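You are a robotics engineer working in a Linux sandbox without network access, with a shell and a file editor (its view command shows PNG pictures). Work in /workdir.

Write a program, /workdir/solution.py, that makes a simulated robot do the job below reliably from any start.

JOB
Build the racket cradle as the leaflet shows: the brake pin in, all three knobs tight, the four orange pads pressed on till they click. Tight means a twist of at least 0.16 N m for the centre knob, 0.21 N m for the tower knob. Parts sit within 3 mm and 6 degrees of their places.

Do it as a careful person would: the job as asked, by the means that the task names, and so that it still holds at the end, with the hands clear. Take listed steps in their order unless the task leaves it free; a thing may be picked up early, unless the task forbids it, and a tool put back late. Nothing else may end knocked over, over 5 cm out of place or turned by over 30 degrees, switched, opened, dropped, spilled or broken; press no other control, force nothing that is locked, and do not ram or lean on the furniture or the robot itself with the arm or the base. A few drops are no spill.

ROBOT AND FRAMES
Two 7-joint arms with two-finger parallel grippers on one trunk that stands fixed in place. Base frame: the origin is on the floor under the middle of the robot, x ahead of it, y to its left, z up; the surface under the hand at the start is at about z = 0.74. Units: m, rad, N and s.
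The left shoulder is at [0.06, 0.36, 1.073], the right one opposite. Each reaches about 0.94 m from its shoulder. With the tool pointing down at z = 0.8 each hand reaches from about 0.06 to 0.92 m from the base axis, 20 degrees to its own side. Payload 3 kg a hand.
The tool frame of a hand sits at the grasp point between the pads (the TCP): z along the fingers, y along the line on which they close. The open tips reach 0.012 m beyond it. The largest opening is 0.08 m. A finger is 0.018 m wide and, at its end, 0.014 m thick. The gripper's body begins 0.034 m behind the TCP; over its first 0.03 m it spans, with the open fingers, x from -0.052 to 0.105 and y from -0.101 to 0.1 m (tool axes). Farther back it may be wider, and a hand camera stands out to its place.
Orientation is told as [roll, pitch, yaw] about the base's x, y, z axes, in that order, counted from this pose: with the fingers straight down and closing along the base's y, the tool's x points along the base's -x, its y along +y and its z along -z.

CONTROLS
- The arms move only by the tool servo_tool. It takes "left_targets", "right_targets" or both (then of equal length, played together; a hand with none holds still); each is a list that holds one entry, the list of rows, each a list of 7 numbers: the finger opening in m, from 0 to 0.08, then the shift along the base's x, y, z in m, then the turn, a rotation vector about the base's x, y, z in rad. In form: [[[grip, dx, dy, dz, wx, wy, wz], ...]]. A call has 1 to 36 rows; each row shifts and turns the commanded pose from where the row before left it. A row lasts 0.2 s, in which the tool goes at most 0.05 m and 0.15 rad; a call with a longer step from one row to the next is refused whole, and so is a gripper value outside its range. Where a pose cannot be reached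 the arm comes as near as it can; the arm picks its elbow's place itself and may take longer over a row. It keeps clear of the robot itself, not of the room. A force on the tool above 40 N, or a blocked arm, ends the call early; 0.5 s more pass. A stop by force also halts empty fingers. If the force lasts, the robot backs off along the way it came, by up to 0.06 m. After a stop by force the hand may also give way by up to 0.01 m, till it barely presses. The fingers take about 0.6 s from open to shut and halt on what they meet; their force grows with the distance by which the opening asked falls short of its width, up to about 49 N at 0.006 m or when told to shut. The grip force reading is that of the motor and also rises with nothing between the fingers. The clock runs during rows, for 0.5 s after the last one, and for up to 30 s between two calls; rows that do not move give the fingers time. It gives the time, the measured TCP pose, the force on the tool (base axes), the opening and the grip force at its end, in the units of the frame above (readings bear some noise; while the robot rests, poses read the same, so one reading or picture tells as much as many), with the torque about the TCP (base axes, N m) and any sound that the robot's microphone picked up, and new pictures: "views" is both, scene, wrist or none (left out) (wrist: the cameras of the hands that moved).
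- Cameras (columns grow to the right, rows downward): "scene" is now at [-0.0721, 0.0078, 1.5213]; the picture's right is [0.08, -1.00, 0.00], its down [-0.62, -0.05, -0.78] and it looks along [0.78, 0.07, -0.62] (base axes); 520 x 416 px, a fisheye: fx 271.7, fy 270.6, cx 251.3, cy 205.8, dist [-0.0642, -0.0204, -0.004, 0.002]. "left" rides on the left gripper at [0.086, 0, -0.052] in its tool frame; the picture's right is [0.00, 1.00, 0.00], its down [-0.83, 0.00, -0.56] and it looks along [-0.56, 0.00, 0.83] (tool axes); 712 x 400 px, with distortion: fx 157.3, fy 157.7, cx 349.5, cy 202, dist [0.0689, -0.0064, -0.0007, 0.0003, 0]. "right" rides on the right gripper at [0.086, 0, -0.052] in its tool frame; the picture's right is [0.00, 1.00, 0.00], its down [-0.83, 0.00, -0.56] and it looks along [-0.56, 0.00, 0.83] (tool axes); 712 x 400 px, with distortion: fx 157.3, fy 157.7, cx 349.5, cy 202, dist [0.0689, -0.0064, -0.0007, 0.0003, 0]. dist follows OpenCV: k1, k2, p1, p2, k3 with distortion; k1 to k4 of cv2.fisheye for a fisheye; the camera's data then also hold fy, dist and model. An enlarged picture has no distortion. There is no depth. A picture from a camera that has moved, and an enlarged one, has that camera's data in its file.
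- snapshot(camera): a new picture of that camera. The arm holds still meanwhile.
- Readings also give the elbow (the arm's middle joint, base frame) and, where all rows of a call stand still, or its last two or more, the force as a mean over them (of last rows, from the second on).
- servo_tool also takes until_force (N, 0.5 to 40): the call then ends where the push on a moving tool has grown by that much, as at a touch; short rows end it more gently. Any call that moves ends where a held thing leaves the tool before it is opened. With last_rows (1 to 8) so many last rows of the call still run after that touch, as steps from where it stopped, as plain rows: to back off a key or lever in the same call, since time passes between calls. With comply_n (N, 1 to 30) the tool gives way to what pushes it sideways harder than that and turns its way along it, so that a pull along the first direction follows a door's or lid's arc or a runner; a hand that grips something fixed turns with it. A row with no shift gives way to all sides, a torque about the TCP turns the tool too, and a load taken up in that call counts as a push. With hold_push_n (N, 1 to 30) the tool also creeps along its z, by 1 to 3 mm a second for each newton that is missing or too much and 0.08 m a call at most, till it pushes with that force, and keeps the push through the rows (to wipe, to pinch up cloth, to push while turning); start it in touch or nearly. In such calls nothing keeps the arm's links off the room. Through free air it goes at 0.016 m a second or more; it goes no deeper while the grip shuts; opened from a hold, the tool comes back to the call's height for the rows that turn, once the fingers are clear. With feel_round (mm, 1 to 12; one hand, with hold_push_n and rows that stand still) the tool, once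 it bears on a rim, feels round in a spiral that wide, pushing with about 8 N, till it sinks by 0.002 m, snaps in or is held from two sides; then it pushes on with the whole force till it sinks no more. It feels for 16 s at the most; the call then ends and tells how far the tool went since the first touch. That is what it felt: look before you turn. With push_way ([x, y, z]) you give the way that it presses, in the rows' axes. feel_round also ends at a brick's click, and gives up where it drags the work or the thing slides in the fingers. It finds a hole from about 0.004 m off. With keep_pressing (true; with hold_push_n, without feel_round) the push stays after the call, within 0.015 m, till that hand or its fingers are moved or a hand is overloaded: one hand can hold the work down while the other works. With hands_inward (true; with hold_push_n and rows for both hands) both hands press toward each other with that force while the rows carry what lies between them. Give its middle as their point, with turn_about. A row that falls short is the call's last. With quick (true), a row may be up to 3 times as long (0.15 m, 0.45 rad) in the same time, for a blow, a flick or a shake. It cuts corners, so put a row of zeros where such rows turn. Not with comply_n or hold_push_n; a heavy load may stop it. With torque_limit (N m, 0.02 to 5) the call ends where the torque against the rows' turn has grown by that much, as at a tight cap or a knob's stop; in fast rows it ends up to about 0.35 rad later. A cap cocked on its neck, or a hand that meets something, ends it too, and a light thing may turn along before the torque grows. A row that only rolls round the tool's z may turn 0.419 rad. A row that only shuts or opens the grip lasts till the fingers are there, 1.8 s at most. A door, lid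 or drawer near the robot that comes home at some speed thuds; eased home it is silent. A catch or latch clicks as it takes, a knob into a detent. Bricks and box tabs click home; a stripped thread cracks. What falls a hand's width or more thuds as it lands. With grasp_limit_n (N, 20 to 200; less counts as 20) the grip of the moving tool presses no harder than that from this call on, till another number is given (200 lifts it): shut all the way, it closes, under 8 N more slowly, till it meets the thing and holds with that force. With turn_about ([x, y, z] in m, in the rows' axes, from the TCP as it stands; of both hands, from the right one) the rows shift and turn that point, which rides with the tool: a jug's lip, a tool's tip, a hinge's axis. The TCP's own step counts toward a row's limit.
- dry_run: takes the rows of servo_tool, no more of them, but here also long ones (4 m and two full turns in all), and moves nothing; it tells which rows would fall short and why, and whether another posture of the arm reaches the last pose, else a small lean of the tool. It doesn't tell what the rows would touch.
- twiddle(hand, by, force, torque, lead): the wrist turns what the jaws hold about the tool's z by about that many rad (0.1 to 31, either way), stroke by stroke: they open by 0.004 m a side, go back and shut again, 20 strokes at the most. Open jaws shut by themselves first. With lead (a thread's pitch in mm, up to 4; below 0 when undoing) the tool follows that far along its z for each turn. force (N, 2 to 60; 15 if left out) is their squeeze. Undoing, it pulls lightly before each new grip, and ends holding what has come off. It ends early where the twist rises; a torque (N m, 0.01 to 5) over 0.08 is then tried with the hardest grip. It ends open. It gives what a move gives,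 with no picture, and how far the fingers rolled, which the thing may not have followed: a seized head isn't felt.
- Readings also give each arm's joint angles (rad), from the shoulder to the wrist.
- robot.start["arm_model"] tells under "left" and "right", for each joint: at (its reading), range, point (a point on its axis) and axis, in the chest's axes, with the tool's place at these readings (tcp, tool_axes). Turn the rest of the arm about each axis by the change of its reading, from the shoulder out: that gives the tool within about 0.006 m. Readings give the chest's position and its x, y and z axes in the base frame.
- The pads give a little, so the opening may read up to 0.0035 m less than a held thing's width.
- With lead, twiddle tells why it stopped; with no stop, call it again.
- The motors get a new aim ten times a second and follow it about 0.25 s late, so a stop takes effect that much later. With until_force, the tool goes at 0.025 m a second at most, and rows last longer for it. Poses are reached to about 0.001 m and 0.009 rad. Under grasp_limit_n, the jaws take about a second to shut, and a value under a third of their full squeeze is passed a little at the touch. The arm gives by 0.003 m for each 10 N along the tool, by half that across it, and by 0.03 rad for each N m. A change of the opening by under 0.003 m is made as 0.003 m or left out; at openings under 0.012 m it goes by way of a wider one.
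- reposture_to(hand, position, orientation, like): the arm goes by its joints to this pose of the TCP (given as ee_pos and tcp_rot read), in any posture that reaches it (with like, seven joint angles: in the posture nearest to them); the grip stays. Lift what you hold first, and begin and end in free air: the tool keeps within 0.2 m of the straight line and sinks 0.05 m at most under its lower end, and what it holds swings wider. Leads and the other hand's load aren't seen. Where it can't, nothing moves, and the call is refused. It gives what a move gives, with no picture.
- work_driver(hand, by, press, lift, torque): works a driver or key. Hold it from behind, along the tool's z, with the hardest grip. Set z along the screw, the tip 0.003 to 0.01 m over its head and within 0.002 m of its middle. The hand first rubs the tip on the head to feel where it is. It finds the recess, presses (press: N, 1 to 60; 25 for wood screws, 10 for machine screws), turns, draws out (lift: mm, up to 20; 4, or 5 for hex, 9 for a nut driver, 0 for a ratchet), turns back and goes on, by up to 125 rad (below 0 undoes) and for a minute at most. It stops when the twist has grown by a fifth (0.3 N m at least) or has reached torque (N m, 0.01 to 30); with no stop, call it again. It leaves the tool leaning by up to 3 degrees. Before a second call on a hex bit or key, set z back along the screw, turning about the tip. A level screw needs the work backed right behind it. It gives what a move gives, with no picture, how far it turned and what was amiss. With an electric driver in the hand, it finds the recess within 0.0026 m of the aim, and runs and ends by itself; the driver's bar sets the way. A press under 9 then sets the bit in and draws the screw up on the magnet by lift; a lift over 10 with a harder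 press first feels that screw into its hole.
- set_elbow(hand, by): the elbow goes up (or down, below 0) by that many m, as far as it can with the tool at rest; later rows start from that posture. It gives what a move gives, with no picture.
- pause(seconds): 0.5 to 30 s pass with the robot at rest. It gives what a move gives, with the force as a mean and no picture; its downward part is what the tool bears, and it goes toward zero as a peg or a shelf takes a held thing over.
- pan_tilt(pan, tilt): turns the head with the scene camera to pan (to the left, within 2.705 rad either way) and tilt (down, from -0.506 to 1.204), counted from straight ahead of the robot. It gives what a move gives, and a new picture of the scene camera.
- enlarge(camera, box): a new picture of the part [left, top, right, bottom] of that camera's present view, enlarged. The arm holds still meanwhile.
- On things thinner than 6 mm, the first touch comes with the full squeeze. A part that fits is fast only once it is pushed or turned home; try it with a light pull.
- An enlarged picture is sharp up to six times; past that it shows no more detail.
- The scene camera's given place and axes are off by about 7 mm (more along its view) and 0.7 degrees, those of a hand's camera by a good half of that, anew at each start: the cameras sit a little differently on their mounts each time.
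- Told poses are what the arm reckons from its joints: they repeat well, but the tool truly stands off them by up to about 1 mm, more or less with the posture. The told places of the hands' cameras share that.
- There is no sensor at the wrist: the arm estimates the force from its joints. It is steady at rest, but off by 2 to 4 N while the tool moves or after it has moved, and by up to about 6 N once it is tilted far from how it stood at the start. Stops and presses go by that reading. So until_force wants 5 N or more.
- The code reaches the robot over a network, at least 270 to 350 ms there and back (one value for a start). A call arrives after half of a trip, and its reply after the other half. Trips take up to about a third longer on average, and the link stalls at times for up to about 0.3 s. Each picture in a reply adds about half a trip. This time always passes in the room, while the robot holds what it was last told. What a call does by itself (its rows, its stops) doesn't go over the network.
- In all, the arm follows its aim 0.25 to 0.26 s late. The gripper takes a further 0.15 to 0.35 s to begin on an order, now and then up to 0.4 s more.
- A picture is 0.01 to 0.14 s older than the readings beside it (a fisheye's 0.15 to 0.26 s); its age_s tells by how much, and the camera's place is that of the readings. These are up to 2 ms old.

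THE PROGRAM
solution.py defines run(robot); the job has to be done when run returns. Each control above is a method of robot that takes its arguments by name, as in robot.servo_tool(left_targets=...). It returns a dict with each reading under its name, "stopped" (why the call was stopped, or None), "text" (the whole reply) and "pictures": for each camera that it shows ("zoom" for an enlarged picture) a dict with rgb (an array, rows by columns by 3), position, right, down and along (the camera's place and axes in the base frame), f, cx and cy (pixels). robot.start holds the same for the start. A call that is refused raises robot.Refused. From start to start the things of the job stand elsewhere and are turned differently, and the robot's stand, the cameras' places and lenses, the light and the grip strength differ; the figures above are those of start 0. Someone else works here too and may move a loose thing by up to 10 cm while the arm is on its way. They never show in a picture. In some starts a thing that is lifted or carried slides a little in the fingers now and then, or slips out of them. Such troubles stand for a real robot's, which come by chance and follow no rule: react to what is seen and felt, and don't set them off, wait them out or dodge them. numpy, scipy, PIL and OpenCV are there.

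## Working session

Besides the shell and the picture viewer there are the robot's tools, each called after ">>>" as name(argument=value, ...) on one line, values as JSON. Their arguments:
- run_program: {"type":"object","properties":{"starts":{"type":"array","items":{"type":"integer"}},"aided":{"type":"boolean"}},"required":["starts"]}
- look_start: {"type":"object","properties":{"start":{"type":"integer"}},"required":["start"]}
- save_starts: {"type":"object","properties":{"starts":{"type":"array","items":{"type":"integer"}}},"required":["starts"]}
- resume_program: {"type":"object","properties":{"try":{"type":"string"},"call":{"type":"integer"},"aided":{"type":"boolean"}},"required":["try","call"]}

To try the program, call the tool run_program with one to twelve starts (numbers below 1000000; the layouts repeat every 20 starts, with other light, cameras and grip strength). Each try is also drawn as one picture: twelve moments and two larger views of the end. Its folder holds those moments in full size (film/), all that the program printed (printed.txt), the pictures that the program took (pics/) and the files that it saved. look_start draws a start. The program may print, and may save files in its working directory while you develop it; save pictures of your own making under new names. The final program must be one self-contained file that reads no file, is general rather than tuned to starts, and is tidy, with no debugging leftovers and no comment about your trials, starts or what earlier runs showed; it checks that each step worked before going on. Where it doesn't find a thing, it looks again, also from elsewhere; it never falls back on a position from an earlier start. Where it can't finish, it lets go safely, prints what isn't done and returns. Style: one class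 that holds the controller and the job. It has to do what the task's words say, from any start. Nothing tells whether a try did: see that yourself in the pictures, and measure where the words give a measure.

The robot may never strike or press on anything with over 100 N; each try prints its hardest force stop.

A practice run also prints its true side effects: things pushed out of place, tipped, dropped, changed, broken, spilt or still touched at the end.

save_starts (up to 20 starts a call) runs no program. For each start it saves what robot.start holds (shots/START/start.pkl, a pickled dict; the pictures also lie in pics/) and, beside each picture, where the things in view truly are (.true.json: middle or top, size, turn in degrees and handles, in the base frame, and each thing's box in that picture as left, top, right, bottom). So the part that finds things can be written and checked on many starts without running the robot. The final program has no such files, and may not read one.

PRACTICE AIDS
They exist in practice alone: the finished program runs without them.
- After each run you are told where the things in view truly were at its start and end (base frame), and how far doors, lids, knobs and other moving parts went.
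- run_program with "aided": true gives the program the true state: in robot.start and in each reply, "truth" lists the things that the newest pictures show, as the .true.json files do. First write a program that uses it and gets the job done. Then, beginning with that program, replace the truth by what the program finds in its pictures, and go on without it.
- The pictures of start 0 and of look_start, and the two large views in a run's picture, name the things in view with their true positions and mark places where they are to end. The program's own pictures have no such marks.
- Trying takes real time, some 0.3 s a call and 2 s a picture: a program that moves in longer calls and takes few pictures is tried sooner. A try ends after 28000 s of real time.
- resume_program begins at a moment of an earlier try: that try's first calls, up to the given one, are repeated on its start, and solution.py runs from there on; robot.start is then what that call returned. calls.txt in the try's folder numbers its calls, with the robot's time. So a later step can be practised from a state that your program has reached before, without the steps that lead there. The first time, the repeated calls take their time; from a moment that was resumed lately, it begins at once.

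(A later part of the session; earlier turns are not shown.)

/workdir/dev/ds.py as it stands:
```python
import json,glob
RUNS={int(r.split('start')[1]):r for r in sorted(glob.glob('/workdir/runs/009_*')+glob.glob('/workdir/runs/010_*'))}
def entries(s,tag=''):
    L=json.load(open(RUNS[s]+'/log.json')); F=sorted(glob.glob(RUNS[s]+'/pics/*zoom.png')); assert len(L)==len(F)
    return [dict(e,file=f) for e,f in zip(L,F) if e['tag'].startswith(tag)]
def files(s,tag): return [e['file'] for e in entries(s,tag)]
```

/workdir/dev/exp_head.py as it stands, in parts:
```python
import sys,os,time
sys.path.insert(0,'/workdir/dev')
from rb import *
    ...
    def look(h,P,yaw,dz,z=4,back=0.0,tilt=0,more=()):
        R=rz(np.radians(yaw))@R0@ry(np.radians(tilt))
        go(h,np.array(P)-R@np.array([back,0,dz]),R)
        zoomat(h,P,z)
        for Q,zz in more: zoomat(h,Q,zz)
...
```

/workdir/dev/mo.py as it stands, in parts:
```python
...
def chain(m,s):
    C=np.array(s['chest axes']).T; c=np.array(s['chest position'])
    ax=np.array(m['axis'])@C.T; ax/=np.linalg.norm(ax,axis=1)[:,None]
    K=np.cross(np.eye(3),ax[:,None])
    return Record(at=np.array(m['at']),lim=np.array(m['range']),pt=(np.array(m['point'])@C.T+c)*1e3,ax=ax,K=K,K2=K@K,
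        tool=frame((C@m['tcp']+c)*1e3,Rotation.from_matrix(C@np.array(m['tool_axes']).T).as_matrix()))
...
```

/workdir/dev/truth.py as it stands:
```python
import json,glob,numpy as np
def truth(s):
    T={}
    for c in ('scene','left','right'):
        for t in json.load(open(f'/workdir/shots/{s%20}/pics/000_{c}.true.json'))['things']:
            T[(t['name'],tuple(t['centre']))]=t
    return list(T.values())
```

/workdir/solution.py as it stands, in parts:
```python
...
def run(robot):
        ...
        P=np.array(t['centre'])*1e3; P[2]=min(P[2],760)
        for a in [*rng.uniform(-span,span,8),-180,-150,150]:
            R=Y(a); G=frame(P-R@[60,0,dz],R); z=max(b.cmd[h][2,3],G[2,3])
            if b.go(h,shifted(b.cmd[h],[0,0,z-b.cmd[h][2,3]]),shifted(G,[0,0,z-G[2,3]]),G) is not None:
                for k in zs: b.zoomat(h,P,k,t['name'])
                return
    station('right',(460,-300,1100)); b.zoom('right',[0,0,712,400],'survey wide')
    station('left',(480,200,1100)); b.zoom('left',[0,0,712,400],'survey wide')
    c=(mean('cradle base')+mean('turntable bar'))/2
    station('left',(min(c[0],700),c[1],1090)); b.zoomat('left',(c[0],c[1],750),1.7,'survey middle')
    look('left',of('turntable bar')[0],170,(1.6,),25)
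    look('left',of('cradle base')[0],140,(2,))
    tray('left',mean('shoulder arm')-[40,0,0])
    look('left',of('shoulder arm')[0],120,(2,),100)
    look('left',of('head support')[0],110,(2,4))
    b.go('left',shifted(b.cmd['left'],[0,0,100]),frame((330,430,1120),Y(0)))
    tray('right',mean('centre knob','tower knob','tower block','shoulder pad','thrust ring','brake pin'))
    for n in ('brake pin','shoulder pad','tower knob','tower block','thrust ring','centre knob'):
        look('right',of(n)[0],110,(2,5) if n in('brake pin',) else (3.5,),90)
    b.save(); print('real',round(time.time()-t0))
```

View /tmp/c.png

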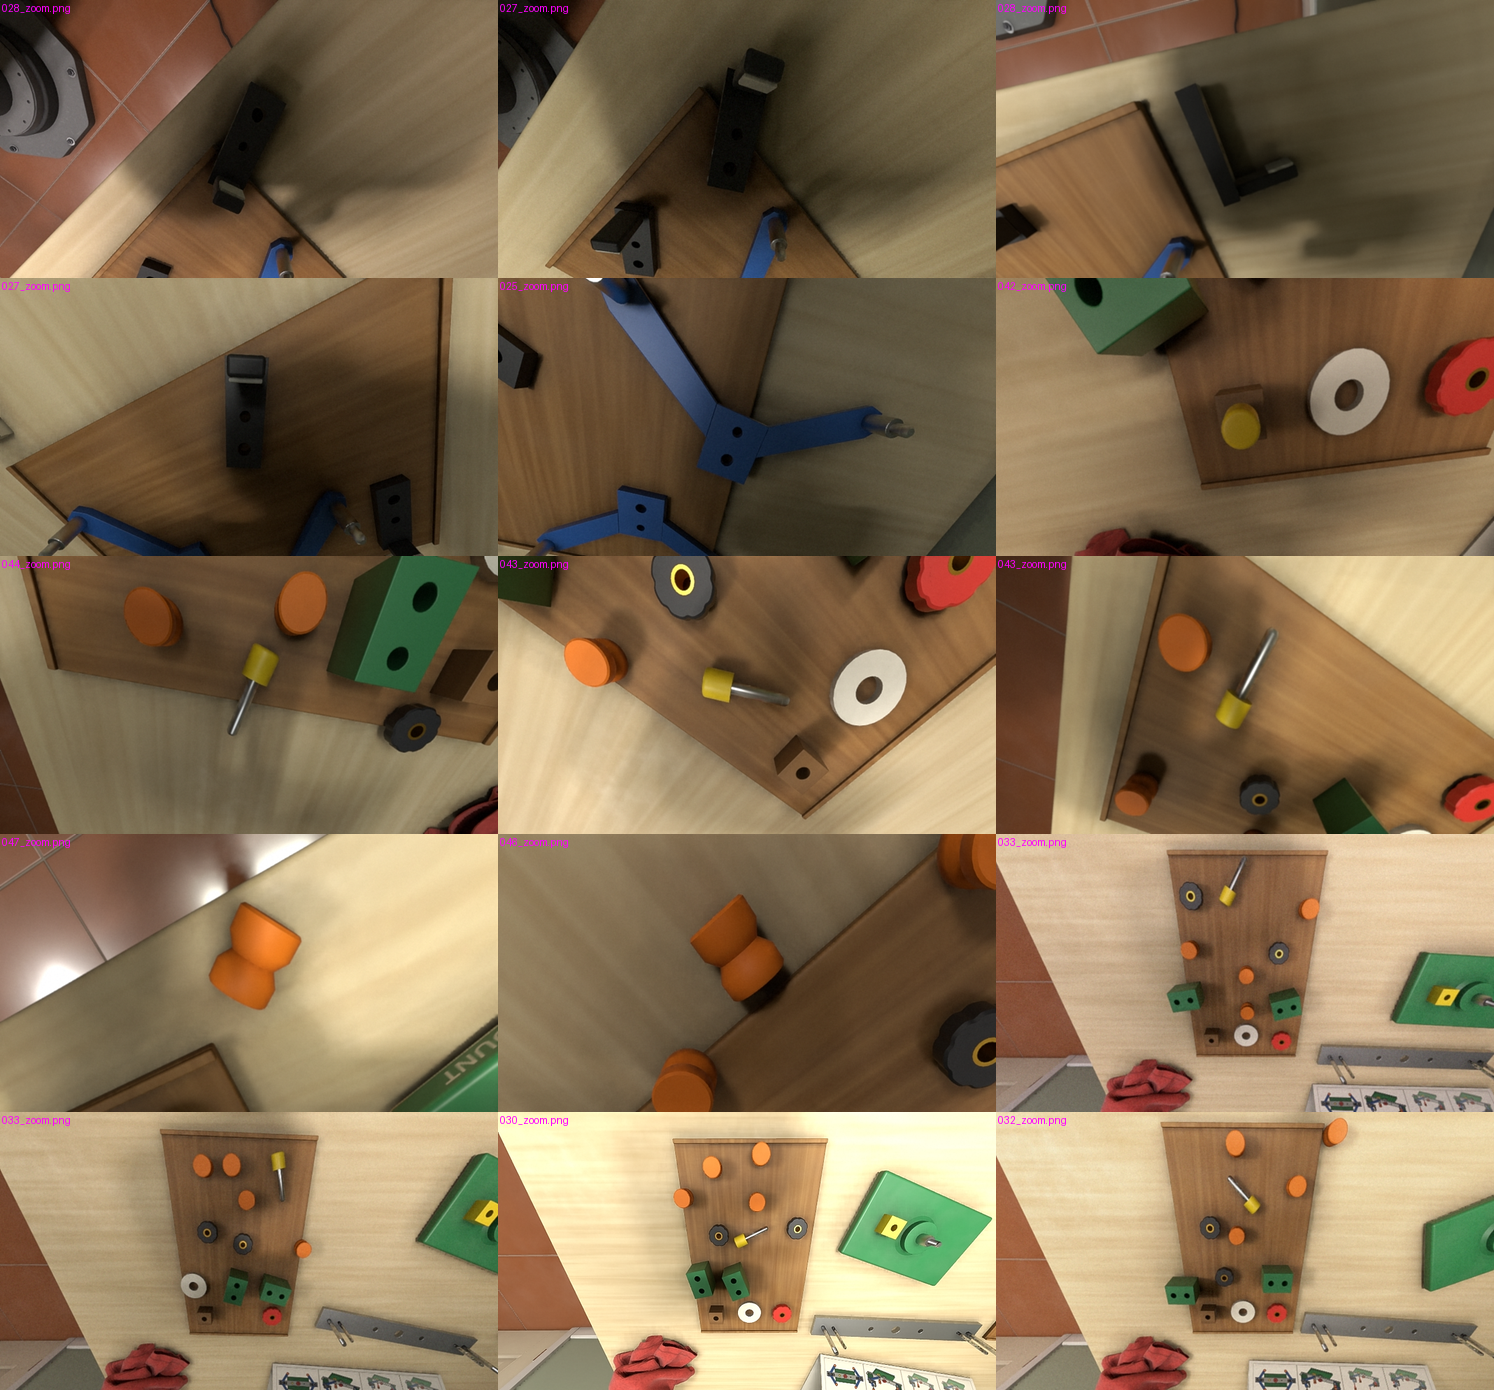

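```bash
cd /workdir; cat dev/m3.py | cut -c1-260 | head -30; python3 - <<'E'
import cv2,numpy as np,glob
F=['runs/006_start0/pics/%03d_zoom.png'%i for i in (24,28,49,56,62,76,80)]+['runs/007_start0/pics/102_zoom.png']
ims=[cv2.resize(cv2.imread(f),(712,398)) for f in F]
ims=[(255*(i/255)**.7).astype(np.uint8) for i in ims]
cv2.imwrite('/tmp/a.png',cv2.resize(np.vstack([np.hstack(ims[i:i+2]) for i in range(0,8,2)]),None,fx=.8,fy=.8,interpolation=cv2.INTER_AREA))
E
```

```text
from meas import *
import pickle,glob
p=pickle.load(open('/tmp/p1.pkl','rb'))
F=sorted(glob.glob('/workdir/runs/005_start0/pics/*zoom.png'))
V=[load(f) for f in F[:17]]
d=dl(p,'l')
def sup(p):
    return [prism(rect(p['s0'],p['s1'],-p['sW'],p['sW']),0,p['st'],k=(14,2)),rim(p['sr1'],p['st'],0),rim(p['sr2'],p['st'],-22),
      prism(rect(p['u0'],p['u1'],-p['uW'],p['uW']),p['st'],p['uz'],k=(5,10)),prism(rect(p['u1'],p['u2'],-p['pW'],p['pW']),p['pz0'],p['pz1'],k=(5,5))]
def arm(p):
    S=[prism(rect(p['h0'],p['h1'],-p['hW'],p['hW']),0,p['at'],k=(12,2)),rim(p['ar1'],p['at'],0),rim(p['ar2'],p['at'],-22)]
    for s in (-1,1):
        e=np.array([p['qx'],s*p['qy']]); a=np.array([p['ax'],s*p['ay']]); t=unit(e-a); n=np.array([-t[1],t[0]])*p['lw']
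        S+=[prism(np.array([a-n,e-n,e+n,a+n]),0,p['at']-.1,k=(20,1),edges='tb'),cyl(p['qr'],p['at'],p['qz'],*e,edges='ts'),cyl(p['qr2'],p['qz'],p['qz2']-1.5,*e,edges='s'),cyl(p['qr2'],p['qz2']-1.5,p['qz2'],*e,r1=p['qr3'],edges='t')]
    return S
p.update({'sup.x':360.7,'sup.y':344,'sup.z':748,'sup.yaw':-88,'s0':-55,'s1':13,'sW':13,'st':10,'sr1':4.6,'sr2':3.6,'u0':-56,'u1':-48,'uW':8,'uz':54,'u2':-46,'pW':7,'pz0':32,'pz1':50})
p.update({'arm.x':487,'arm.y':420,'arm.z':748,'arm.yaw':2,'h0':-35,'h1':13,'hW':18,'at':10,'ar1':4.6,'ar2':3.6,'qx':-66,'qy':88,'ax':-18,'ay':12,'lw':10,'qr':6,'qz':40,'qr2':3.5,'qz2':56,'qr3':2})
if __name__=='__main__':
    obs=[(v,'l','sup',sup) for v in V[0:8:2]]
    p=fit(p,['sup.x','sup.y','sup.yaw','s0','s1'],obs,[16,12,8,6])
    p=fit(p,['sup.x','sup.y','sup.yaw','s0','s1','sW','st','sr1','sr2','u0','u1','uW','uz','u2','pW','pz0','pz1'],obs,[10,8,6,4,3])
    o2=[(v,'l','arm',arm) for v in V[1:8:2]+V[8:17]]
    p=fit(p,['arm.x','arm.y','arm.yaw','qx','qy','ax','h0','h1'],o2,[16,12,8,6])
    p=fit(p,['arm.x','arm.y','arm.yaw','qx','qy','ax','h0','h1','hW','at','ar1','ar2','lw','qr','qz','qr2','qz2','qr3'],o2,[10,8,6,4,3])
    draw(p,[obs[0],obs[1],obs[2],o2[0],o2[4],o2[5],o2[7],o2[9]],'/tmp/a.png')
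```

View /tmp/a.png

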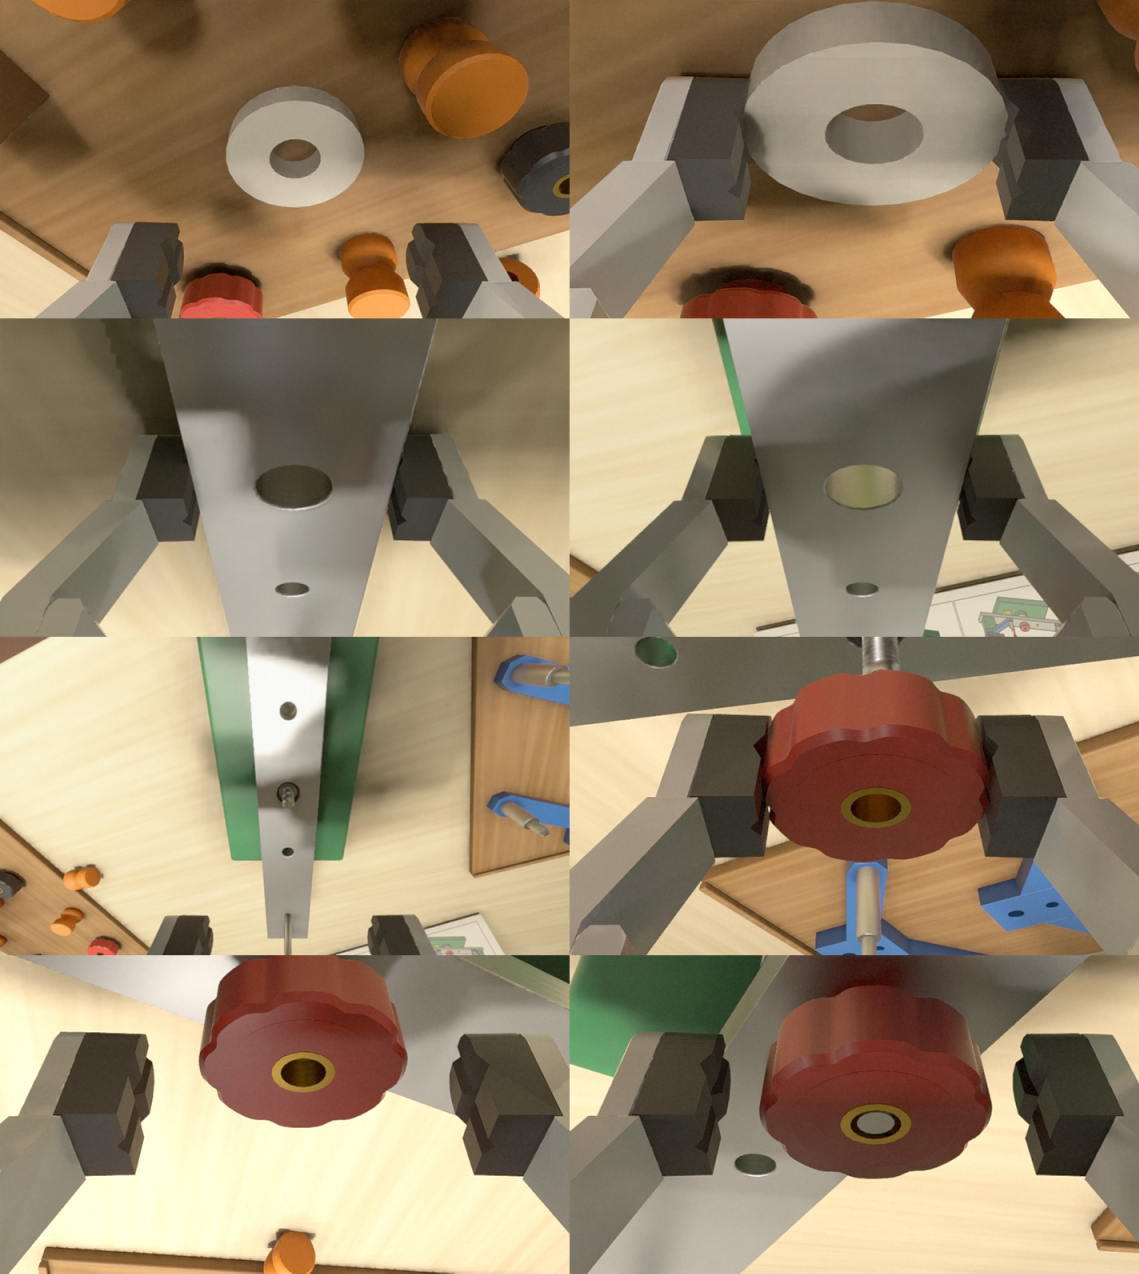

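```bash
cd /workdir; cat > src/a_geometry.py <<'E'
"""Builds the racket cradle with two arms, guided by the cameras on the hands.

Every part has a small solid model. A part is found by matching the model's outline and edges to a
picture, gripped where the hand has room both at the part and at its place, measured again in the
fingers, lowered under force control and checked in a last picture.

Lengths are in mm, angles in rad, and a pose is a 4 x 4 matrix in the robot's base frame.
"""
import itertools
from types import SimpleNamespace as Record

import cv2
import numpy as np
from scipy.spatial.transform import Rotation

cv2.setNumThreads(1)

# ---------------------------------------------------------------------------------------- geometry

TABLE = 740.0
UP = np.array([0.0, 0.0, 1.0])
FINGERS_DOWN = np.diag([-1.0, 1.0, -1.0])
HALF_TURN = np.pi
QUARTER_TURN = np.pi / 2


def norm(v):
    return np.linalg.norm(v, axis=-1)


def unit(v):
    return v / np.maximum(norm(v), 1e-9)[..., None]


def cross(a, b):
    return a[..., [1, 2, 0]] * b[..., [2, 0, 1]] - a[..., [2, 0, 1]] * b[..., [1, 2, 0]]


def rot(*vector):
    """The rotation matrix of a rotation vector."""
    return cv2.Rodrigues(np.array(vector, float))[0]


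def rotvec(matrix):
    return Rotation.from_matrix(matrix).as_rotvec()


def swing(a, b):
    """The shortest rotation vector that takes direction a to direction b."""
    axis = cross(a, b)
    return unit(axis) * np.arctan2(norm(axis), a @ b)


def frame(place=(0, 0, 0), axes=np.eye(3)):
    pose = np.eye(4)
    pose[:3, :3], pose[:3, 3] = axes, place
    return pose


def inverse(pose):
    return frame(-pose[:3, 3] @ pose[:3, :3], pose[:3, :3].T)


def apply(pose, points):
    return np.asarray(points, float) @ pose[:3, :3].T + pose[:3, 3]


def shifted(pose, by):
    return frame(pose[:3, 3] + by, pose[:3, :3])


def turned(pose, vector, about):
    matrix = rot(*vector)
    return frame(about + matrix @ (pose[:3, 3] - about), matrix @ pose[:3, :3])


def lean(pose):
    """The angle between the pose's z axis and the vertical."""
    return np.arccos(np.clip(pose[2, 2], -1, 1))


def circle(radius, at=(0, 0), count=32):
    """A polygon that lies as much inside the circle as outside."""
    angle = np.arange(count) * 2 * np.pi / count
    return np.c_[np.cos(angle), np.sin(angle)] * np.reshape(radius, (-1, 1)) * (1 + 3.3 / count ** 2) + at


def prism(colour, foot, z0, z1, head=None, edges='fhs', pitch=3.0):
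    """A solid between two outlines, with samples of its foot's, head's and sides' edges.

    A sample holds its point, its direction, the normals of its two faces and whether these blend.
    """
    count = len(foot)
    smooth = count > 12
    low = np.c_[foot, np.full(count, z0)]
    high = np.c_[foot if head is None else head, np.full(count, z1)]
    sides = unit(cross(np.roll(low, -1, 0) - low, high - low))
    lines = []
    for ring, cap, letter in ((low, -UP, 'f'), (high, UP, 'h')):
        if letter in edges:
            lines += zip(ring, np.roll(ring, -1, 0), sides, [cap] * count, [0] * count)
    if 's' in edges:
        lines += zip(low, high, sides, np.roll(sides, 1, 0), [smooth] * count)
    samples = [np.r_[a + share * (b - a), unit(b - a), one, other, blend] for a, b, one, other, blend in lines
               for share in shares(norm(b - a) / pitch)]
    rings = [low + share * (high - low) for share in np.linspace(0, 1, int(np.ceil((z1 - z0) / 6)) + 1)]
    skin = [a + share * (b - a) for ring in rings for a, b in zip(ring, np.roll(ring, -1, 0))
            for share in np.arange(0, 1, 5 / max(norm(b - a), 5))]
    return Record(colour=colour, corners=np.r_[low, high], normals=np.r_[sides, [-UP, UP]], skin=np.array(skin),
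                  offsets=np.r_[(sides * low).sum(1), -z0, z1], edges=np.reshape(samples, (-1, 13)))


def shares(count):
    count = max(1, round(count))
    return (np.arange(count) + 0.5) / count


def box(colour, x, y, z, **options):
    return prism(colour, np.array([[x[0], y[0]], [x[1], y[0]], [x[1], y[1]], [x[0], y[1]]], float), *z, **options)


def column(colour, radius, z0, z1, at=(0, 0), tip=None, **options):
    count = 32 if radius > 7 else 20
    return prism(colour, circle(radius, at, count), z0, z1, circle(tip or radius, at, count), **options)


def rim(radius, z, at=(0, 0), facing=1, count=20):
    """Edge samples of a hole's mouth or of a ring drawn on a face."""
    angle = np.arange(count) * 2 * np.pi / count
    c, s, zero = np.cos(angle), np.sin(angle), np.zeros(count)
    return np.c_[at[0] + radius * c, at[1] + radius * s, zero + z, -s, c, zero,
                 np.tile(facing * UP, (count, 2)), zero]


def inside(solids, points, margin=0.0):
    result = np.zeros(len(points), bool)
    for solid in solids:
        result |= (points @ solid.normals.T - solid.offsets).max(1) < margin
    return result


def hidden(solids, points, eye, margin=-0.3):
    """Tells which points lie behind one of the solids when seen from the eye."""
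    result = np.zeros(len(points), bool)
    for solid in solids:
        room = solid.offsets + margin - points @ solid.normals.T
        rate = (eye - points) @ solid.normals.T
        way = room / np.where(np.abs(rate) < 1e-9, 1e-9, rate)
        result |= np.where(rate < 0, way, 0).max(1) < np.where(rate >= 0, way, 1).min(1)
    return result


def body(solids, rims=(), **facts):
    """Joins solids into one shape, leaving out the edges that are buried or lie flush in a face."""
    edges = np.vstack([solid.edges for solid in solids])
    one, other = edges[:, 6:9] * 0.2, edges[:, 9:12] * 0.2
    filled = sum(inside(solids, edges[:, :3] + i * one + j * other).astype(int) for i in (-1, 1) for j in (-1, 1))
    square = np.abs((one * other).sum(1)) < 0.01
    edges = np.vstack([edges[~(square & (filled % 2 == 0))], *rims])
    corners = np.vstack([solid.corners for solid in solids])
    skin = np.vstack([solid.skin for solid in solids])
    skin = skin[np.unique(np.round(skin / 2.5), axis=0, return_index=True)[1]]
    middle = (corners.min(0) + corners.max(0)) / 2
    return Record(solids=solids, edges=edges, corners=corners, skin=skin, middle=middle,
                  radius=norm(corners - middle).max(), **facts)


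def centre(thing):
    return apply(thing.pose, thing.shape.middle)


E
cat > src/b_models.py <<'E'
# ------------------------------------------------------------------------------------------ models

UPRIGHT = np.eye(3)
UPSIDE_DOWN = rot(HALF_TURN, 0, 0)
ON_SIDE = rot(QUARTER_TURN, 0, 0)
ON_END = rot(0, QUARTER_TURN, 0)


def base_shape():
    solids = [box('green', (-100, 100), (-60, 60), (0, 21.5), edges='hs', pitch=8),
              column('green', 24, 21.5, 40, edges='h'),
              box('yellow', (42, 68), (-13, 13), (21.5, 47), edges='hs'),
              column('metal', 8, 40, 58.7, edges='s'), column('metal', 8, 58.7, 60, tip=6.7, edges='f'),
              column('metal', 4, 60, 78, edges='s', pitch=1.5), column('metal', 4, 78, 79, tip=3, edges='h')]
    return body(solids, [rim(4.7, 47, (55, 0))], colour='green', count=1, rests=[(UPRIGHT, 2 * np.pi)])


def ring_shape():
    return body([column('white', 23, 0, 9)], [rim(8.55, 9), rim(8.55, 0, facing=-1)], colour='white', count=1,
                rests=[(UPRIGHT, 0), (ON_SIDE, HALF_TURN)])


def bar_shape():
    solids = [box('grey', (-180, 180), (-22.5, 22.5), (0, 12), edges='hs', pitch=8)]
    for side in (-1, 1):
        for x, radius, top, chamfer in ((160, 4, 100.5, 1), (138, 3, 83.5, 1.4)):
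            solids += [column('metal', radius, 12, top - chamfer, (side * x, 0), edges='s'),
                       column('metal', radius, top - chamfer, top, (side * x, 0), radius - chamfer, edges='h')]
    return body(solids, [rim(8.6, 12), rim(4.9, 12, (55, 0)), rim(4.9, 12, (-55, 0))], colour='grey', count=1,
                rests=[(UPRIGHT, HALF_TURN), (ON_SIDE, 2 * np.pi)])


def pin_shape():
    solids = [column('metal', 2.45, 0, 1.5, tip=4, edges='f'), column('metal', 4, 1.5, 39, edges='s', pitch=2),
              column('yellow', 9, 39, 55.6, pitch=2), column('yellow', 9, 55.6, 56.6, tip=8, edges='')]
    leaning = [(rot(angle, 0, 0), 2 * np.pi) for angle in (0.5, 1.0, 1.5)]
    return body(solids, colour='yellow', count=1, rests=[(UPRIGHT, 0), *leaning, (UPSIDE_DOWN, 0)])


def knob_shape(colour, radius, count):
    lobes = circle(radius * (0.925 + 0.075 * np.abs(np.cos(np.arange(60) * np.pi / 6))), count=60)
    solids = [column(colour, 0.6 * radius, 0, 4, edges='f'), prism(colour, lobes, 4, 17, edges='fh'),
              prism(colour, lobes, 17, 18, lobes * (1 - 1 / radius), edges='')]
    return body(solids, [rim(5.7, 18, count=32), rim(4.05, 18, count=32), rim(4.05, 0, facing=-1)], colour=colour,
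                count=count, rests=[(UPRIGHT, np.pi / 5), (UPSIDE_DOWN, np.pi / 5), (ON_SIDE, 2 * np.pi)])


def block_shape():
    rims = [rim(4.7, z, (x, 0), facing) for x in (-11, 11) for z, facing in ((50, 1), (0, -1))]
    return body([box('green', (-23, 23), (-16, 16), (0, 50))], rims, colour='green', count=2,
                rests=[(UPRIGHT, HALF_TURN), (ON_SIDE, HALF_TURN), (ON_END, HALF_TURN)])


def arm_shape():
    leg = np.array([(-10, 20), (-55.4, 92.5), (-64.2, 99.3), (-75.2, 94.4), (-76.2, 84.5), (-34, 20)])
    solids = [box('blue', (-34, 14), (-20, 20), (0, 10), pitch=2.5)]
    for side in (-1, 1):
        at = (-66.4, side * 88.5)
        solids += [prism('blue', (leg * (1, side))[::side], 0, 10, edges='fh', pitch=5),
                   column('metal', 6, 10, 40.5, at, edges='hs'), column('metal', 3.5, 40.5, 54.6, at, edges='s'),
                   column('metal', 3.5, 54.6, 56, at, 2.1, edges='h')]
    rims = [rim(radius, z, (x, 0), facing) for radius, x in ((4.66, 0), (3.7, -22)) for z, facing in ((10, 1), (0, -1))]
    return body(solids, rims, colour='blue', count=2,
                rests=[(UPRIGHT, 2 * np.pi), (rot(0, 2.6, 0), 2 * np.pi), (rot(0, -1.65, 0), 2 * np.pi)])


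def support_shape():
    solids = [box('black', (-55, 14), (-13, 13), (0, 12)), box('black', (-54.5, -46), (-8.6, 8.6), (12, 54)),
              box('metal', (-46, -44.2), (-8, 8), (35.3, 51.6))]
    rims = [rim(radius, z, (x, 0), facing) for radius, x in ((4.6, 0), (3.6, -22)) for z, facing in ((12, 1), (0, -1))]
    rests = [UPRIGHT, ON_SIDE, ON_SIDE.T, ON_END.T, rot(0, 2.52, 0)]
    return body(solids, rims, colour='black', count=2, rests=[(rest, 2 * np.pi) for rest in rests])


def pad_shape():
    solids = [column('orange', 12, 0, 8, pitch=2), column('orange', 12, 8, 13, tip=8.5, edges='s', pitch=2),
              column('orange', 8.5, 13, 18, tip=12, edges='s', pitch=2), column('orange', 12, 18, 26, pitch=2),
              column('orange', 12, 26, 27, tip=11, edges='')]
    return body(solids, [rim(3.9, 0, facing=-1, count=32)], colour='orange', count=4,
                rests=[(UPRIGHT, 0), (UPSIDE_DOWN, 0), (ON_SIDE, 2 * np.pi)])


def tray_shape():
    solids = [box('wood', (-160, 160), (-107, 107), (0, 8), edges='h', pitch=10)]
    solids += [box('wood', x, (-107, 107), (8, 12), edges='', pitch=10) for x in ((-160, -154), (154, 160))]
    return body(solids, colour='wood', count=2, rests=[(UPRIGHT, HALF_TURN)])


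def holder_shape():
    return body([box('wood', (-13, 13), (-13, 13), (0, 30))], [rim(5, 30)], colour='wood', count=1,
                rests=[(UPRIGHT, QUARTER_TURN)])


def leaflet_shape():
    """The leaflet leans back on a stand; its foot runs along y and it faces -x."""
    foot = np.array([(0, -210), (150, -210), (150, 210), (0, 210)], float)
    wedge = prism('paper', foot, 0, 257, foot * (0.01, 1) + (148.5, 0), edges='fs', pitch=12)
    return body([wedge], colour='paper', count=1, rests=[(UPRIGHT, 2 * np.pi)])


SHAPES = {'leaflet': leaflet_shape(), 'tray': tray_shape(), 'base': base_shape(), 'bar': bar_shape(),
          'arm': arm_shape(), 'block': block_shape(), 'holder': holder_shape(), 'support': support_shape(),
          'ring': ring_shape(), 'centre knob': knob_shape('red', 18.3, 1), 'tower knob': knob_shape('black', 15.3, 2),
          'pad': pad_shape(), 'pin': pin_shape()}


def thing_of(kind, pose):
    return Record(kind=kind, shape=SHAPES[kind], pose=pose, placed=False)


E
cat > src/c_edges.py <<'E'
# ------------------------------------------------------------------------------------ edge fitting

def view_of(picture, mount):
    """A picture with its camera's pose, corrected by the error found for the camera's mount."""
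    axes = Rotation.from_matrix(np.array([picture['right'], picture['down'], picture['along']]).T).as_matrix()
    told = frame(np.array(picture['position']) * 1000, axes)
    rgb = np.asarray(picture['rgb'])
    tones = cv2.GaussianBlur(np.sqrt(rgb.astype(np.float32) + 4), (0, 0), 0.8)
    grain = float(np.median(norm(tones[::3, 1::3][:, :-1] - tones[::3, ::3][:, :tones[:, 1::3].shape[1] - 1])))
    return Record(rgb=rgb, tones=tones, faint=max(0.1, 2.2 * grain), told=told, pose=told @ mount, screens=[],
                  f=picture['f'], axis=np.array([picture['cx'], picture['cy']]), size=np.array(rgb.shape[1::-1]))


def project(view, points):
    local = (points - view.pose[:3, 3]) @ view.pose[:3, :3]
    return local[..., :2] / np.maximum(local[..., 2:], 5) * view.f + view.axis


def in_picture(view, pixels, border=0):
    return ((pixels >= border) & (pixels < view.size - border)).all(-1)


def sight(view, pixels):
    """The directions in which the pixels look."""
    flat = (np.asarray(pixels, float) - view.axis) / view.f
    return unit(np.concatenate([flat, np.ones(flat.shape[:-1] + (1,))], -1) @ view.pose[:3, :3].T)


def on_level(view, pixels, z):
    """Where the pixels' lines of sight meet the level plane at height z."""
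    way = sight(view, pixels)
    return view.pose[:3, 3] + way * ((z - view.pose[2, 3]) / np.minimum(way[..., 2:], -0.05))


def pixel_size(view, point):
    return norm(point - view.pose[:3, 3]) * (unit(point - view.pose[:3, 3]) @ view.pose[:3, 2]) / view.f


def visible_edges(view, thing, screens=()):
    """The edge samples of a thing that show in the view, in the thing's own frame."""
    edges, eye = thing.shape.edges, view.pose[:3, 3]
    own_eye = apply(inverse(thing.pose), eye)
    way = unit(own_eye - edges[:, :3])
    one, other = (way * edges[:, 6:9]).sum(1), (way * edges[:, 9:12]).sum(1)
    edges = edges[np.where(edges[:, 12] > 0, one * other < 0, np.maximum(one, other) > 0.1)]
    edges = edges[in_picture(view, project(view, apply(thing.pose, edges[:, :3])), 4)]
    edges = edges[~hidden(thing.shape.solids, edges[:, :3], own_eye)]
    for screen in (*view.screens, *screens):
        to_thing, to_screen = centre(thing) - eye, centre(screen) - eye
        spread = thing.shape.radius / norm(to_thing) + screen.shape.radius / norm(to_screen)
        if screen is not thing and len(edges) and norm(unit(to_thing) - unit(to_screen)) < 1.3 * spread:
            back = inverse(screen.pose)
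            edges = edges[~hidden(screen.shape.solids, apply(back @ thing.pose, edges[:, :3]), apply(back, eye))]
    return edges


def match_edges(view, pose, edges, reach):
    """Looks across each edge sample for the picture's edge, up to reach pixels away."""
    points = apply(pose, edges[:, :3])
    pixels = project(view, points)
    along = unit(project(view, points + 0.1 * edges[:, 3:6] @ pose[:3, :3].T) - pixels)
    across = along[:, ::-1] * (-1, 1)
    steps = np.arange(-reach - 1, reach + 1.01, 0.5)
    lines = pixels[:, None] + steps[:, None] * across[:, None]
    rows = [cv2.remap(view.tones, (lines + side * along[:, None]).astype(np.float32), None, cv2.INTER_LINEAR,
                      borderMode=cv2.BORDER_REPLICATE) for side in (-1.5, 0, 1.5)]
    mean = sum(rows) / 3
    slope = norm(mean[:, 2:] - mean[:, :-2])
    peak = (slope[:, 1:-1] > slope[:, :-2]) & (slope[:, 1:-1] >= slope[:, 2:])
    strength = np.maximum(slope[:, 1:-1] - norm(rows[2] - rows[0])[:, 2:-2] * 0.6, 0) * peak
    steps = steps[2:-2]
    best = (np.minimum(strength, 1.2) * np.exp(-(steps / reach) ** 2)).argmax(1)
    before, at, after = (slope[np.arange(len(best)), best + i] for i in range(3))
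    miss = steps[best] + np.clip(0.25 * (before - after) / np.minimum(before - 2 * at + after, -1e-6), -0.5, 0.5)
    weight = np.clip(strength[np.arange(len(best)), best] / view.faint - 0.5, 0, 2) / 2
    return Record(points=points, pixels=pixels, across=across, miss=miss, weight=weight)


def edge_support(view, thing, screens=(), slack=1.2):
    """How many of a thing's edge samples the picture bears out, and how many should show."""
    edges = visible_edges(view, thing, screens)
    if len(edges) < 8:
        return 0.0, max(len(edges), 1)
    match = match_edges(view, thing.pose, edges, round(2 * slack))
    return float((np.minimum(2 * match.weight, 1) * np.exp(-(match.miss / slack) ** 2 / 2)).sum()), len(edges)


def pull(view, match, about, reach):
    """Weighted equations that move a thing's edges onto those of the picture: a shift and a turn about a point."""
    axes = view.pose[:3, :3]
    depth = (match.points - view.pose[:3, 3]) @ axes[:, 2]
    flat = (match.pixels - view.axis) / view.f
    slope = np.c_[match.across, -(match.across * flat).sum(1)] @ axes.T * (view.f / depth)[:, None]
    weight = match.weight / (1 + (match.miss / max(0.5, reach / 3)) ** 2)
    weight = np.sqrt(weight * 60 / (60 + weight.sum())) / max(0.4, reach / 4)
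    return np.c_[slope, cross(match.points - about, slope)] * weight[:, None], match.miss * weight


def refine(views, thing, doubt, reaches, screens=(), axes=np.eye(3)):
    """Fits a thing's pose to the edges in the views.

    doubt holds how far the present pose may be off: three shifts and three turns along the given axes.
    """
    prior = np.kron(np.eye(2), axes.T) / np.array(doubt, float)[:, None]
    moved = np.zeros(6)
    for index, reach in enumerate(reaches):
        if index % 3 == 0:
            samples = [(view, visible_edges(view, thing, screens)) for view in views]
        about = centre(thing)
        parts = [pull(view, match_edges(view, thing.pose, edges, reach), about, reach)
                 for view, edges in samples if len(edges)]
        step = np.linalg.lstsq(np.vstack([prior] + [a for a, _ in parts]),
                               np.concatenate([-prior @ moved] + [b for _, b in parts]), rcond=None)[0]
        thing.pose = shifted(turned(thing.pose, step[3:], about), step[:3])
        moved += step


def fit_mount(views, things, mount, reaches):
    """Fits the camera's place on its hand, and the level places of the things, to views from all round."""
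    doubt = np.r_[[5] * 3, [0.008] * 3, [30, 30, 0.05, 1e-3, 1e-3, 1] * len(things)]
    moved = np.r_[mount[:3, 3], rotvec(mount[:3, :3]), np.zeros(6 * len(things))]
    for reach in reaches:
        rows, misses = [np.diag(1 / doubt)], [-moved / doubt]
        for view, (index, thing) in itertools.product(views, enumerate(things, 1)):
            edges = visible_edges(view, thing, things)
            if len(edges):
                match = match_edges(view, thing.pose, edges, reach)
                slopes, miss = pull(view, match, centre(thing), reach)
                row = np.zeros((len(miss), len(doubt)))
                row[:, 6 * index:6 * index + 6] = slopes
                row[:, :6] = -pull(view, match, view.pose[:3, 3], reach)[0] @ np.kron(np.eye(2), view.pose[:3, :3])
                rows.append(row)
                misses.append(miss)
        step = np.linalg.lstsq(np.vstack(rows), np.concatenate(misses), rcond=None)[0]
        moved += step
        mount = mount @ frame(step[:3], rot(*step[3:6]))
        for view in views:
            view.pose = view.told @ mount
        for thing, part in zip(things, step[6:].reshape(-1, 6)):
            thing.pose = shifted(turned(thing.pose, part[3:], centre(thing)), part[:3])
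    return mount


E
cat > dev/vis.py <<'E'
"""offline helpers: loads src pieces, data set views, truth things, overlays"""
import sys,glob,json,time
sys.path.insert(0,'/workdir/dev')
exec(compile(''.join(open(f).read() for f in sorted(glob.glob('/workdir/src/*.py'))),'/workdir/build.py','exec'))
open('/workdir/build.py','w').write(''.join(open(f).read() for f in sorted(glob.glob('/workdir/src/*.py'))))
from ds import *
from truth import truth
NAME={'cradle base':'base','thrust ring':'ring','turntable bar':'bar','brake pin':'pin','tower block':'block','shoulder arm':'arm','head support':'support','centre knob':'centre knob','tower knob':'tower knob','shoulder pad':'pad'}
def picture(f):
    j=json.load(open(f.replace('.png','.json'))); j['rgb']=np.ascontiguousarray(cv2.imread(f)[:,:,::-1]); return j
def load(e,mount=np.eye(4)):
    v=view_of(picture(e['file']),mount); v.e=e; return v
def true_things(s,flat=True):
    out=[]
    for t in truth(s):
        if t['name'] not in NAME or (flat and t['tilt']>1): continue
        k=NAME[t['name']]; R=rot(0,0,np.radians(t['yaw'])); c=np.array(t['centre'])*1e3; p=c-R@SHAPES[k].middle
        p[2]=740 if p[2]<744 else 748
        th=thing_of(k,frame(p,R)); th.true=t; out.append(th)
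    return out
def overlay(v,things,scale=1,label=False,gamma=.75):
    im=np.ascontiguousarray(cv2.resize((255*(v.rgb/255)**gamma).astype(np.uint8),None,fx=scale,fy=scale,interpolation=cv2.INTER_CUBIC)[:,:,::-1])
    for t in things:
        E=visible_edges(v,t,things)
        if not len(E): continue
        m=match_edges(v,t.pose,E,2)
        for u,w,d in zip(m.pixels,m.weight,m.miss):
            cv2.circle(im,tuple(int(x) for x in ((u+.5)*scale-.5)*16),14,(255,255,0) if w>.2 and abs(d)<1.2 else (255,0,255),-1,cv2.LINE_AA,4)
        if label:
            u=project(v,centre(t))*scale; cv2.putText(im,t.kind[:7]+(' %.2f'%t.score if hasattr(t,'score') else ''),(int(u[0])+8,int(u[1])),0,.42,(0,0,0),3); cv2.putText(im,t.kind[:7]+(' %.2f'%t.score if hasattr(t,'score') else ''),(int(u[0])+8,int(u[1])),0,.42,(255,255,255),1)
    return im
def grid(ims,out,cols=2,scale=1):
    ims=list(ims); h=max(i.shape[0] for i in ims); w=max(i.shape[1] for i in ims)
    ims=[cv2.copyMakeBorder(i,0,h-i.shape[0],0,w-i.shape[1],0) for i in ims]
    while len(ims)%cols: ims.append(ims[0]*0)
    cv2.imwrite(out,cv2.resize(np.vstack([np.hstack(ims[i:i+cols]) for i in range(0,len(ims),cols)]),None,fx=scale,fy=scale,interpolation=cv2.INTER_AREA))
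E
cat > dev/t1.py <<'E'
from vis import *
import pickle
M={}
for s in RUNS:
    for h in ('left','right'):
        t0=time.time()
        V=[load(e) for e in entries(s,'calib') if e['hand']==h]
        if not V: continue
        c=np.array(V[0].e['tool'])[:2,3]
        T=[t for t in true_things(s) if norm(centre(t)[:2]-c)<170 and t.kind not in('pin',)]
        for t in T:
            if 'knob' in t.kind: pass
        m=fit_mount(V,T,np.eye(4),[24,20,16,12,10,8,6,5,4,3,3,2,2])
        sup=[np.sum([edge_support(v,t,T) for v in V],0) for t in T]
        d=np.array([centre(t)[:2]-np.array(t.true['centre'][:2])*1e3 for t in T])
        print(s,h[0],len(V),m[:3,3].round(1),(rotvec(m[:3,:3])*1e3).round(1),'off',d.mean(0).round(1),'sd',d.std(0).round(1),' '.join('%s%.2f'%(t.kind[0],a/b) for t,(a,b) in zip(T,sup)),'faint %.2f'%V[0].faint,'%.1fs'%(time.time()-t0))
        M[s,h]=(m,[(t.kind,t.pose) for t in T])
        if s==3 and h=='right': grid([overlay(v,T) for v in V],'/tmp/a.png')
pickle.dump(M,open('/workdir/dev/mounts.pkl','wb'))
E
cd dev; OMP_NUM_THREADS=1 python3 t1.py
```

```text
1 l 3 [-6.9  0.3 -4.9] [6.2 1.  3.1] off [1.5 0.8] sd [0.5 0.9] a0.82 s0.79 a0.84 s0.77 faint 0.18 0.6s
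1 r 3 [-0.5 -1.5 -3.8] [-3.9 -4.9 -5.6] off [ 0.3 -0.1] sd [0.9 0.8] r0.88 b0.91 b0.89 c0.66 t0.86 p0.87 p0.91 t0.84 p0.84 faint 0.15 0.5s
11 l 3 [ 1.9 -1.   1.6] [ 6.6 -0.1 -0.5] off [1.4 1.1] sd [0.4 0.5] a0.74 a0.78 s0.69 faint 0.13 0.5s
11 r 3 [ 0.8  1.6 -6.3] [ 3.4 -0.8 -0.8] off [-0.4  0.3] sd [0.6 0.9] r0.91 b0.92 b0.89 c0.76 t0.93 p0.66 p0.88 t0.91 p0.85 faint 0.14 0.5s
13 l 3 [ 4.8  4.5 -4.1] [4.  4.8 7.7] off [ 1.3 -0. ] sd [0.6 0.9] a0.82 s0.85 a0.87 s0.82 faint 0.18 0.6s
13 r 3 [-2.2 -2.6 -1.3] [-1.5  3.3 -1.9] off [-1.3 -0.1] sd [0.9 0.9] r0.91 b0.92 b0.95 c0.75 t0.97 p0.81 p0.87 t0.94 p0.81 faint 0.12 0.5s
15 l 3 [1.3 0.8 1.7] [ 3.8 -1.8 -0.3] off [ 0.8 -1.3] sd [0.8 0.5] a0.73 s0.69 a0.75 s0.70 faint 0.16 0.6s
15 r 3 [3.6 7.6 3.3] [-1.1 -3.8 -1.2] off [0.7 0.8] sd [6.1 3.7] r0.92 b0.91 b0.90 c0.17 t0.26 p0.90 p0.87 t0.28 faint 0.13 0.4s
17 l 3 [-3.8 -1.5 -0.6] [-1.9  5.6  5.1] off [ 1.6 -1.7] sd [0.5 0.2] a0.76 s0.77 a0.80 s0.78 faint 0.18 0.6s
17 r 3 [-1.2 -2.7 -0.8] [2.3 4.6 3.3] off [0.1 0.1] sd [0.9 0.4] r0.90 b0.93 b0.87 c0.72 t0.91 p0.75 t0.91 p0.79 faint 0.20 0.5s
2 l 3 [ 2.4  0.1 -3.7] [ 7.7 -4.8 -5.1] off [-1.1  0.8] sd [0.5 0.3] a0.75 s0.80 a0.77 s0.71 faint 0.18 0.6s
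2 r 3 [ 2.9 -3.5  4.7] [-0.9 -0.5 -2.6] off [-0.7  0.2] sd [0.7 0.6] r0.84 b0.87 b0.85 c0.74 t0.88 p0.89 p0.72 t0.84 p0.84 faint 0.17 0.6s
3 l 3 [ 1.6 -3.6 -9.5] [-0.4  2.2  1.8] off [ 0.1 -0.9] sd [0.6 0.3] a0.81 a0.83 s0.77 faint 0.18 0.5s
3 r 3 [-1.4 -2.9 -0.1] [ 1.8 -2.2 -3. ] off [ 0.3 -0.6] sd [0.7 0.6] r0.81 b0.90 b0.87 c0.75 t0.90 p0.87 p0.81 t0.87 p0.81 faint 0.23 0.5s
5 l 3 [ 3.  -0.3 -8.2] [ 3.4  1.3 -0.3] off [-0.7 -0.2] sd [0.6 1. ] a0.76 s0.75 s0.82 faint 0.15 0.3s
5 r 2 [-0.4  3.9  5.6] [0.2 4.2 2.9] off [1.4 3.1] sd [4.2 5.5] r0.93 b0.95 b0.90 c0.09 t0.20 p0.83 p0.85 t0.24 p0.89 faint 0.12 0.3s
6 l 3 [  6.1  -0.6 -11.5] [-7.9 -8.4 -6.6] off [1.  0.3] sd [0.5 0.1] a0.79 a0.81 s0.81 faint 0.19 0.5s
6 r 2 [-1.9 -1.  -7. ] [3.  6.7 5.3] off [ 0.1 -1.3] sd [4.8 3.7] r0.85 b0.90 b0.91 c0.23 t0.94 p0.90 p0.88 t0.22 p0.56 faint 0.21 0.4s
7 l 3 [0.6 2.8 1.5] [-4.2 -2.1  2.6] off [-0.8 -0.2] sd [0.7 0.3] a0.84 s0.80 a0.84 s0.81 faint 0.21 0.6s
7 r 3 [-2.5  2.   6.9] [ 4.2  1.4 -1.6] off [-1.3 -1. ] sd [4.7 2.2] r0.82 b0.87 b0.82 c0.19 p0.83 t0.81 p0.77 faint 0.13 0.4s
8 l 3 [-0.6 -4.1 -3. ] [ 0.2 -1.9 -2.6] off [-1.5  0.5] sd [0.5 0.2] a0.84 s0.84 a0.87 s0.81 faint 0.13 0.6s
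8 r 3 [ 1.6  0.2 -5. ] [12.1  2.   0.1] off [2.  1.9] sd [4. 5.] r0.90 b0.88 b0.89 c0.21 t0.25 p0.88 p0.83 t0.28 p0.73 faint 0.14 0.5s
9 l 3 [ 3.6  0.5 -1.1] [-0.8  0.7 -2. ] off [-1.   1.6] sd [0.2 0.3] a0.81 a0.83 s0.83 faint 0.20 0.4s
9 r 3 [-1.4 -2.4 -0.8] [ 2.2 -6.7 -3.9] off [0.2 0.3] sd [1.1 0.9] r0.86 b0.89 b0.89 c0.66 t0.90 p0.82 p0.73 t0.87 p0.79 faint 0.12 0.5s
```

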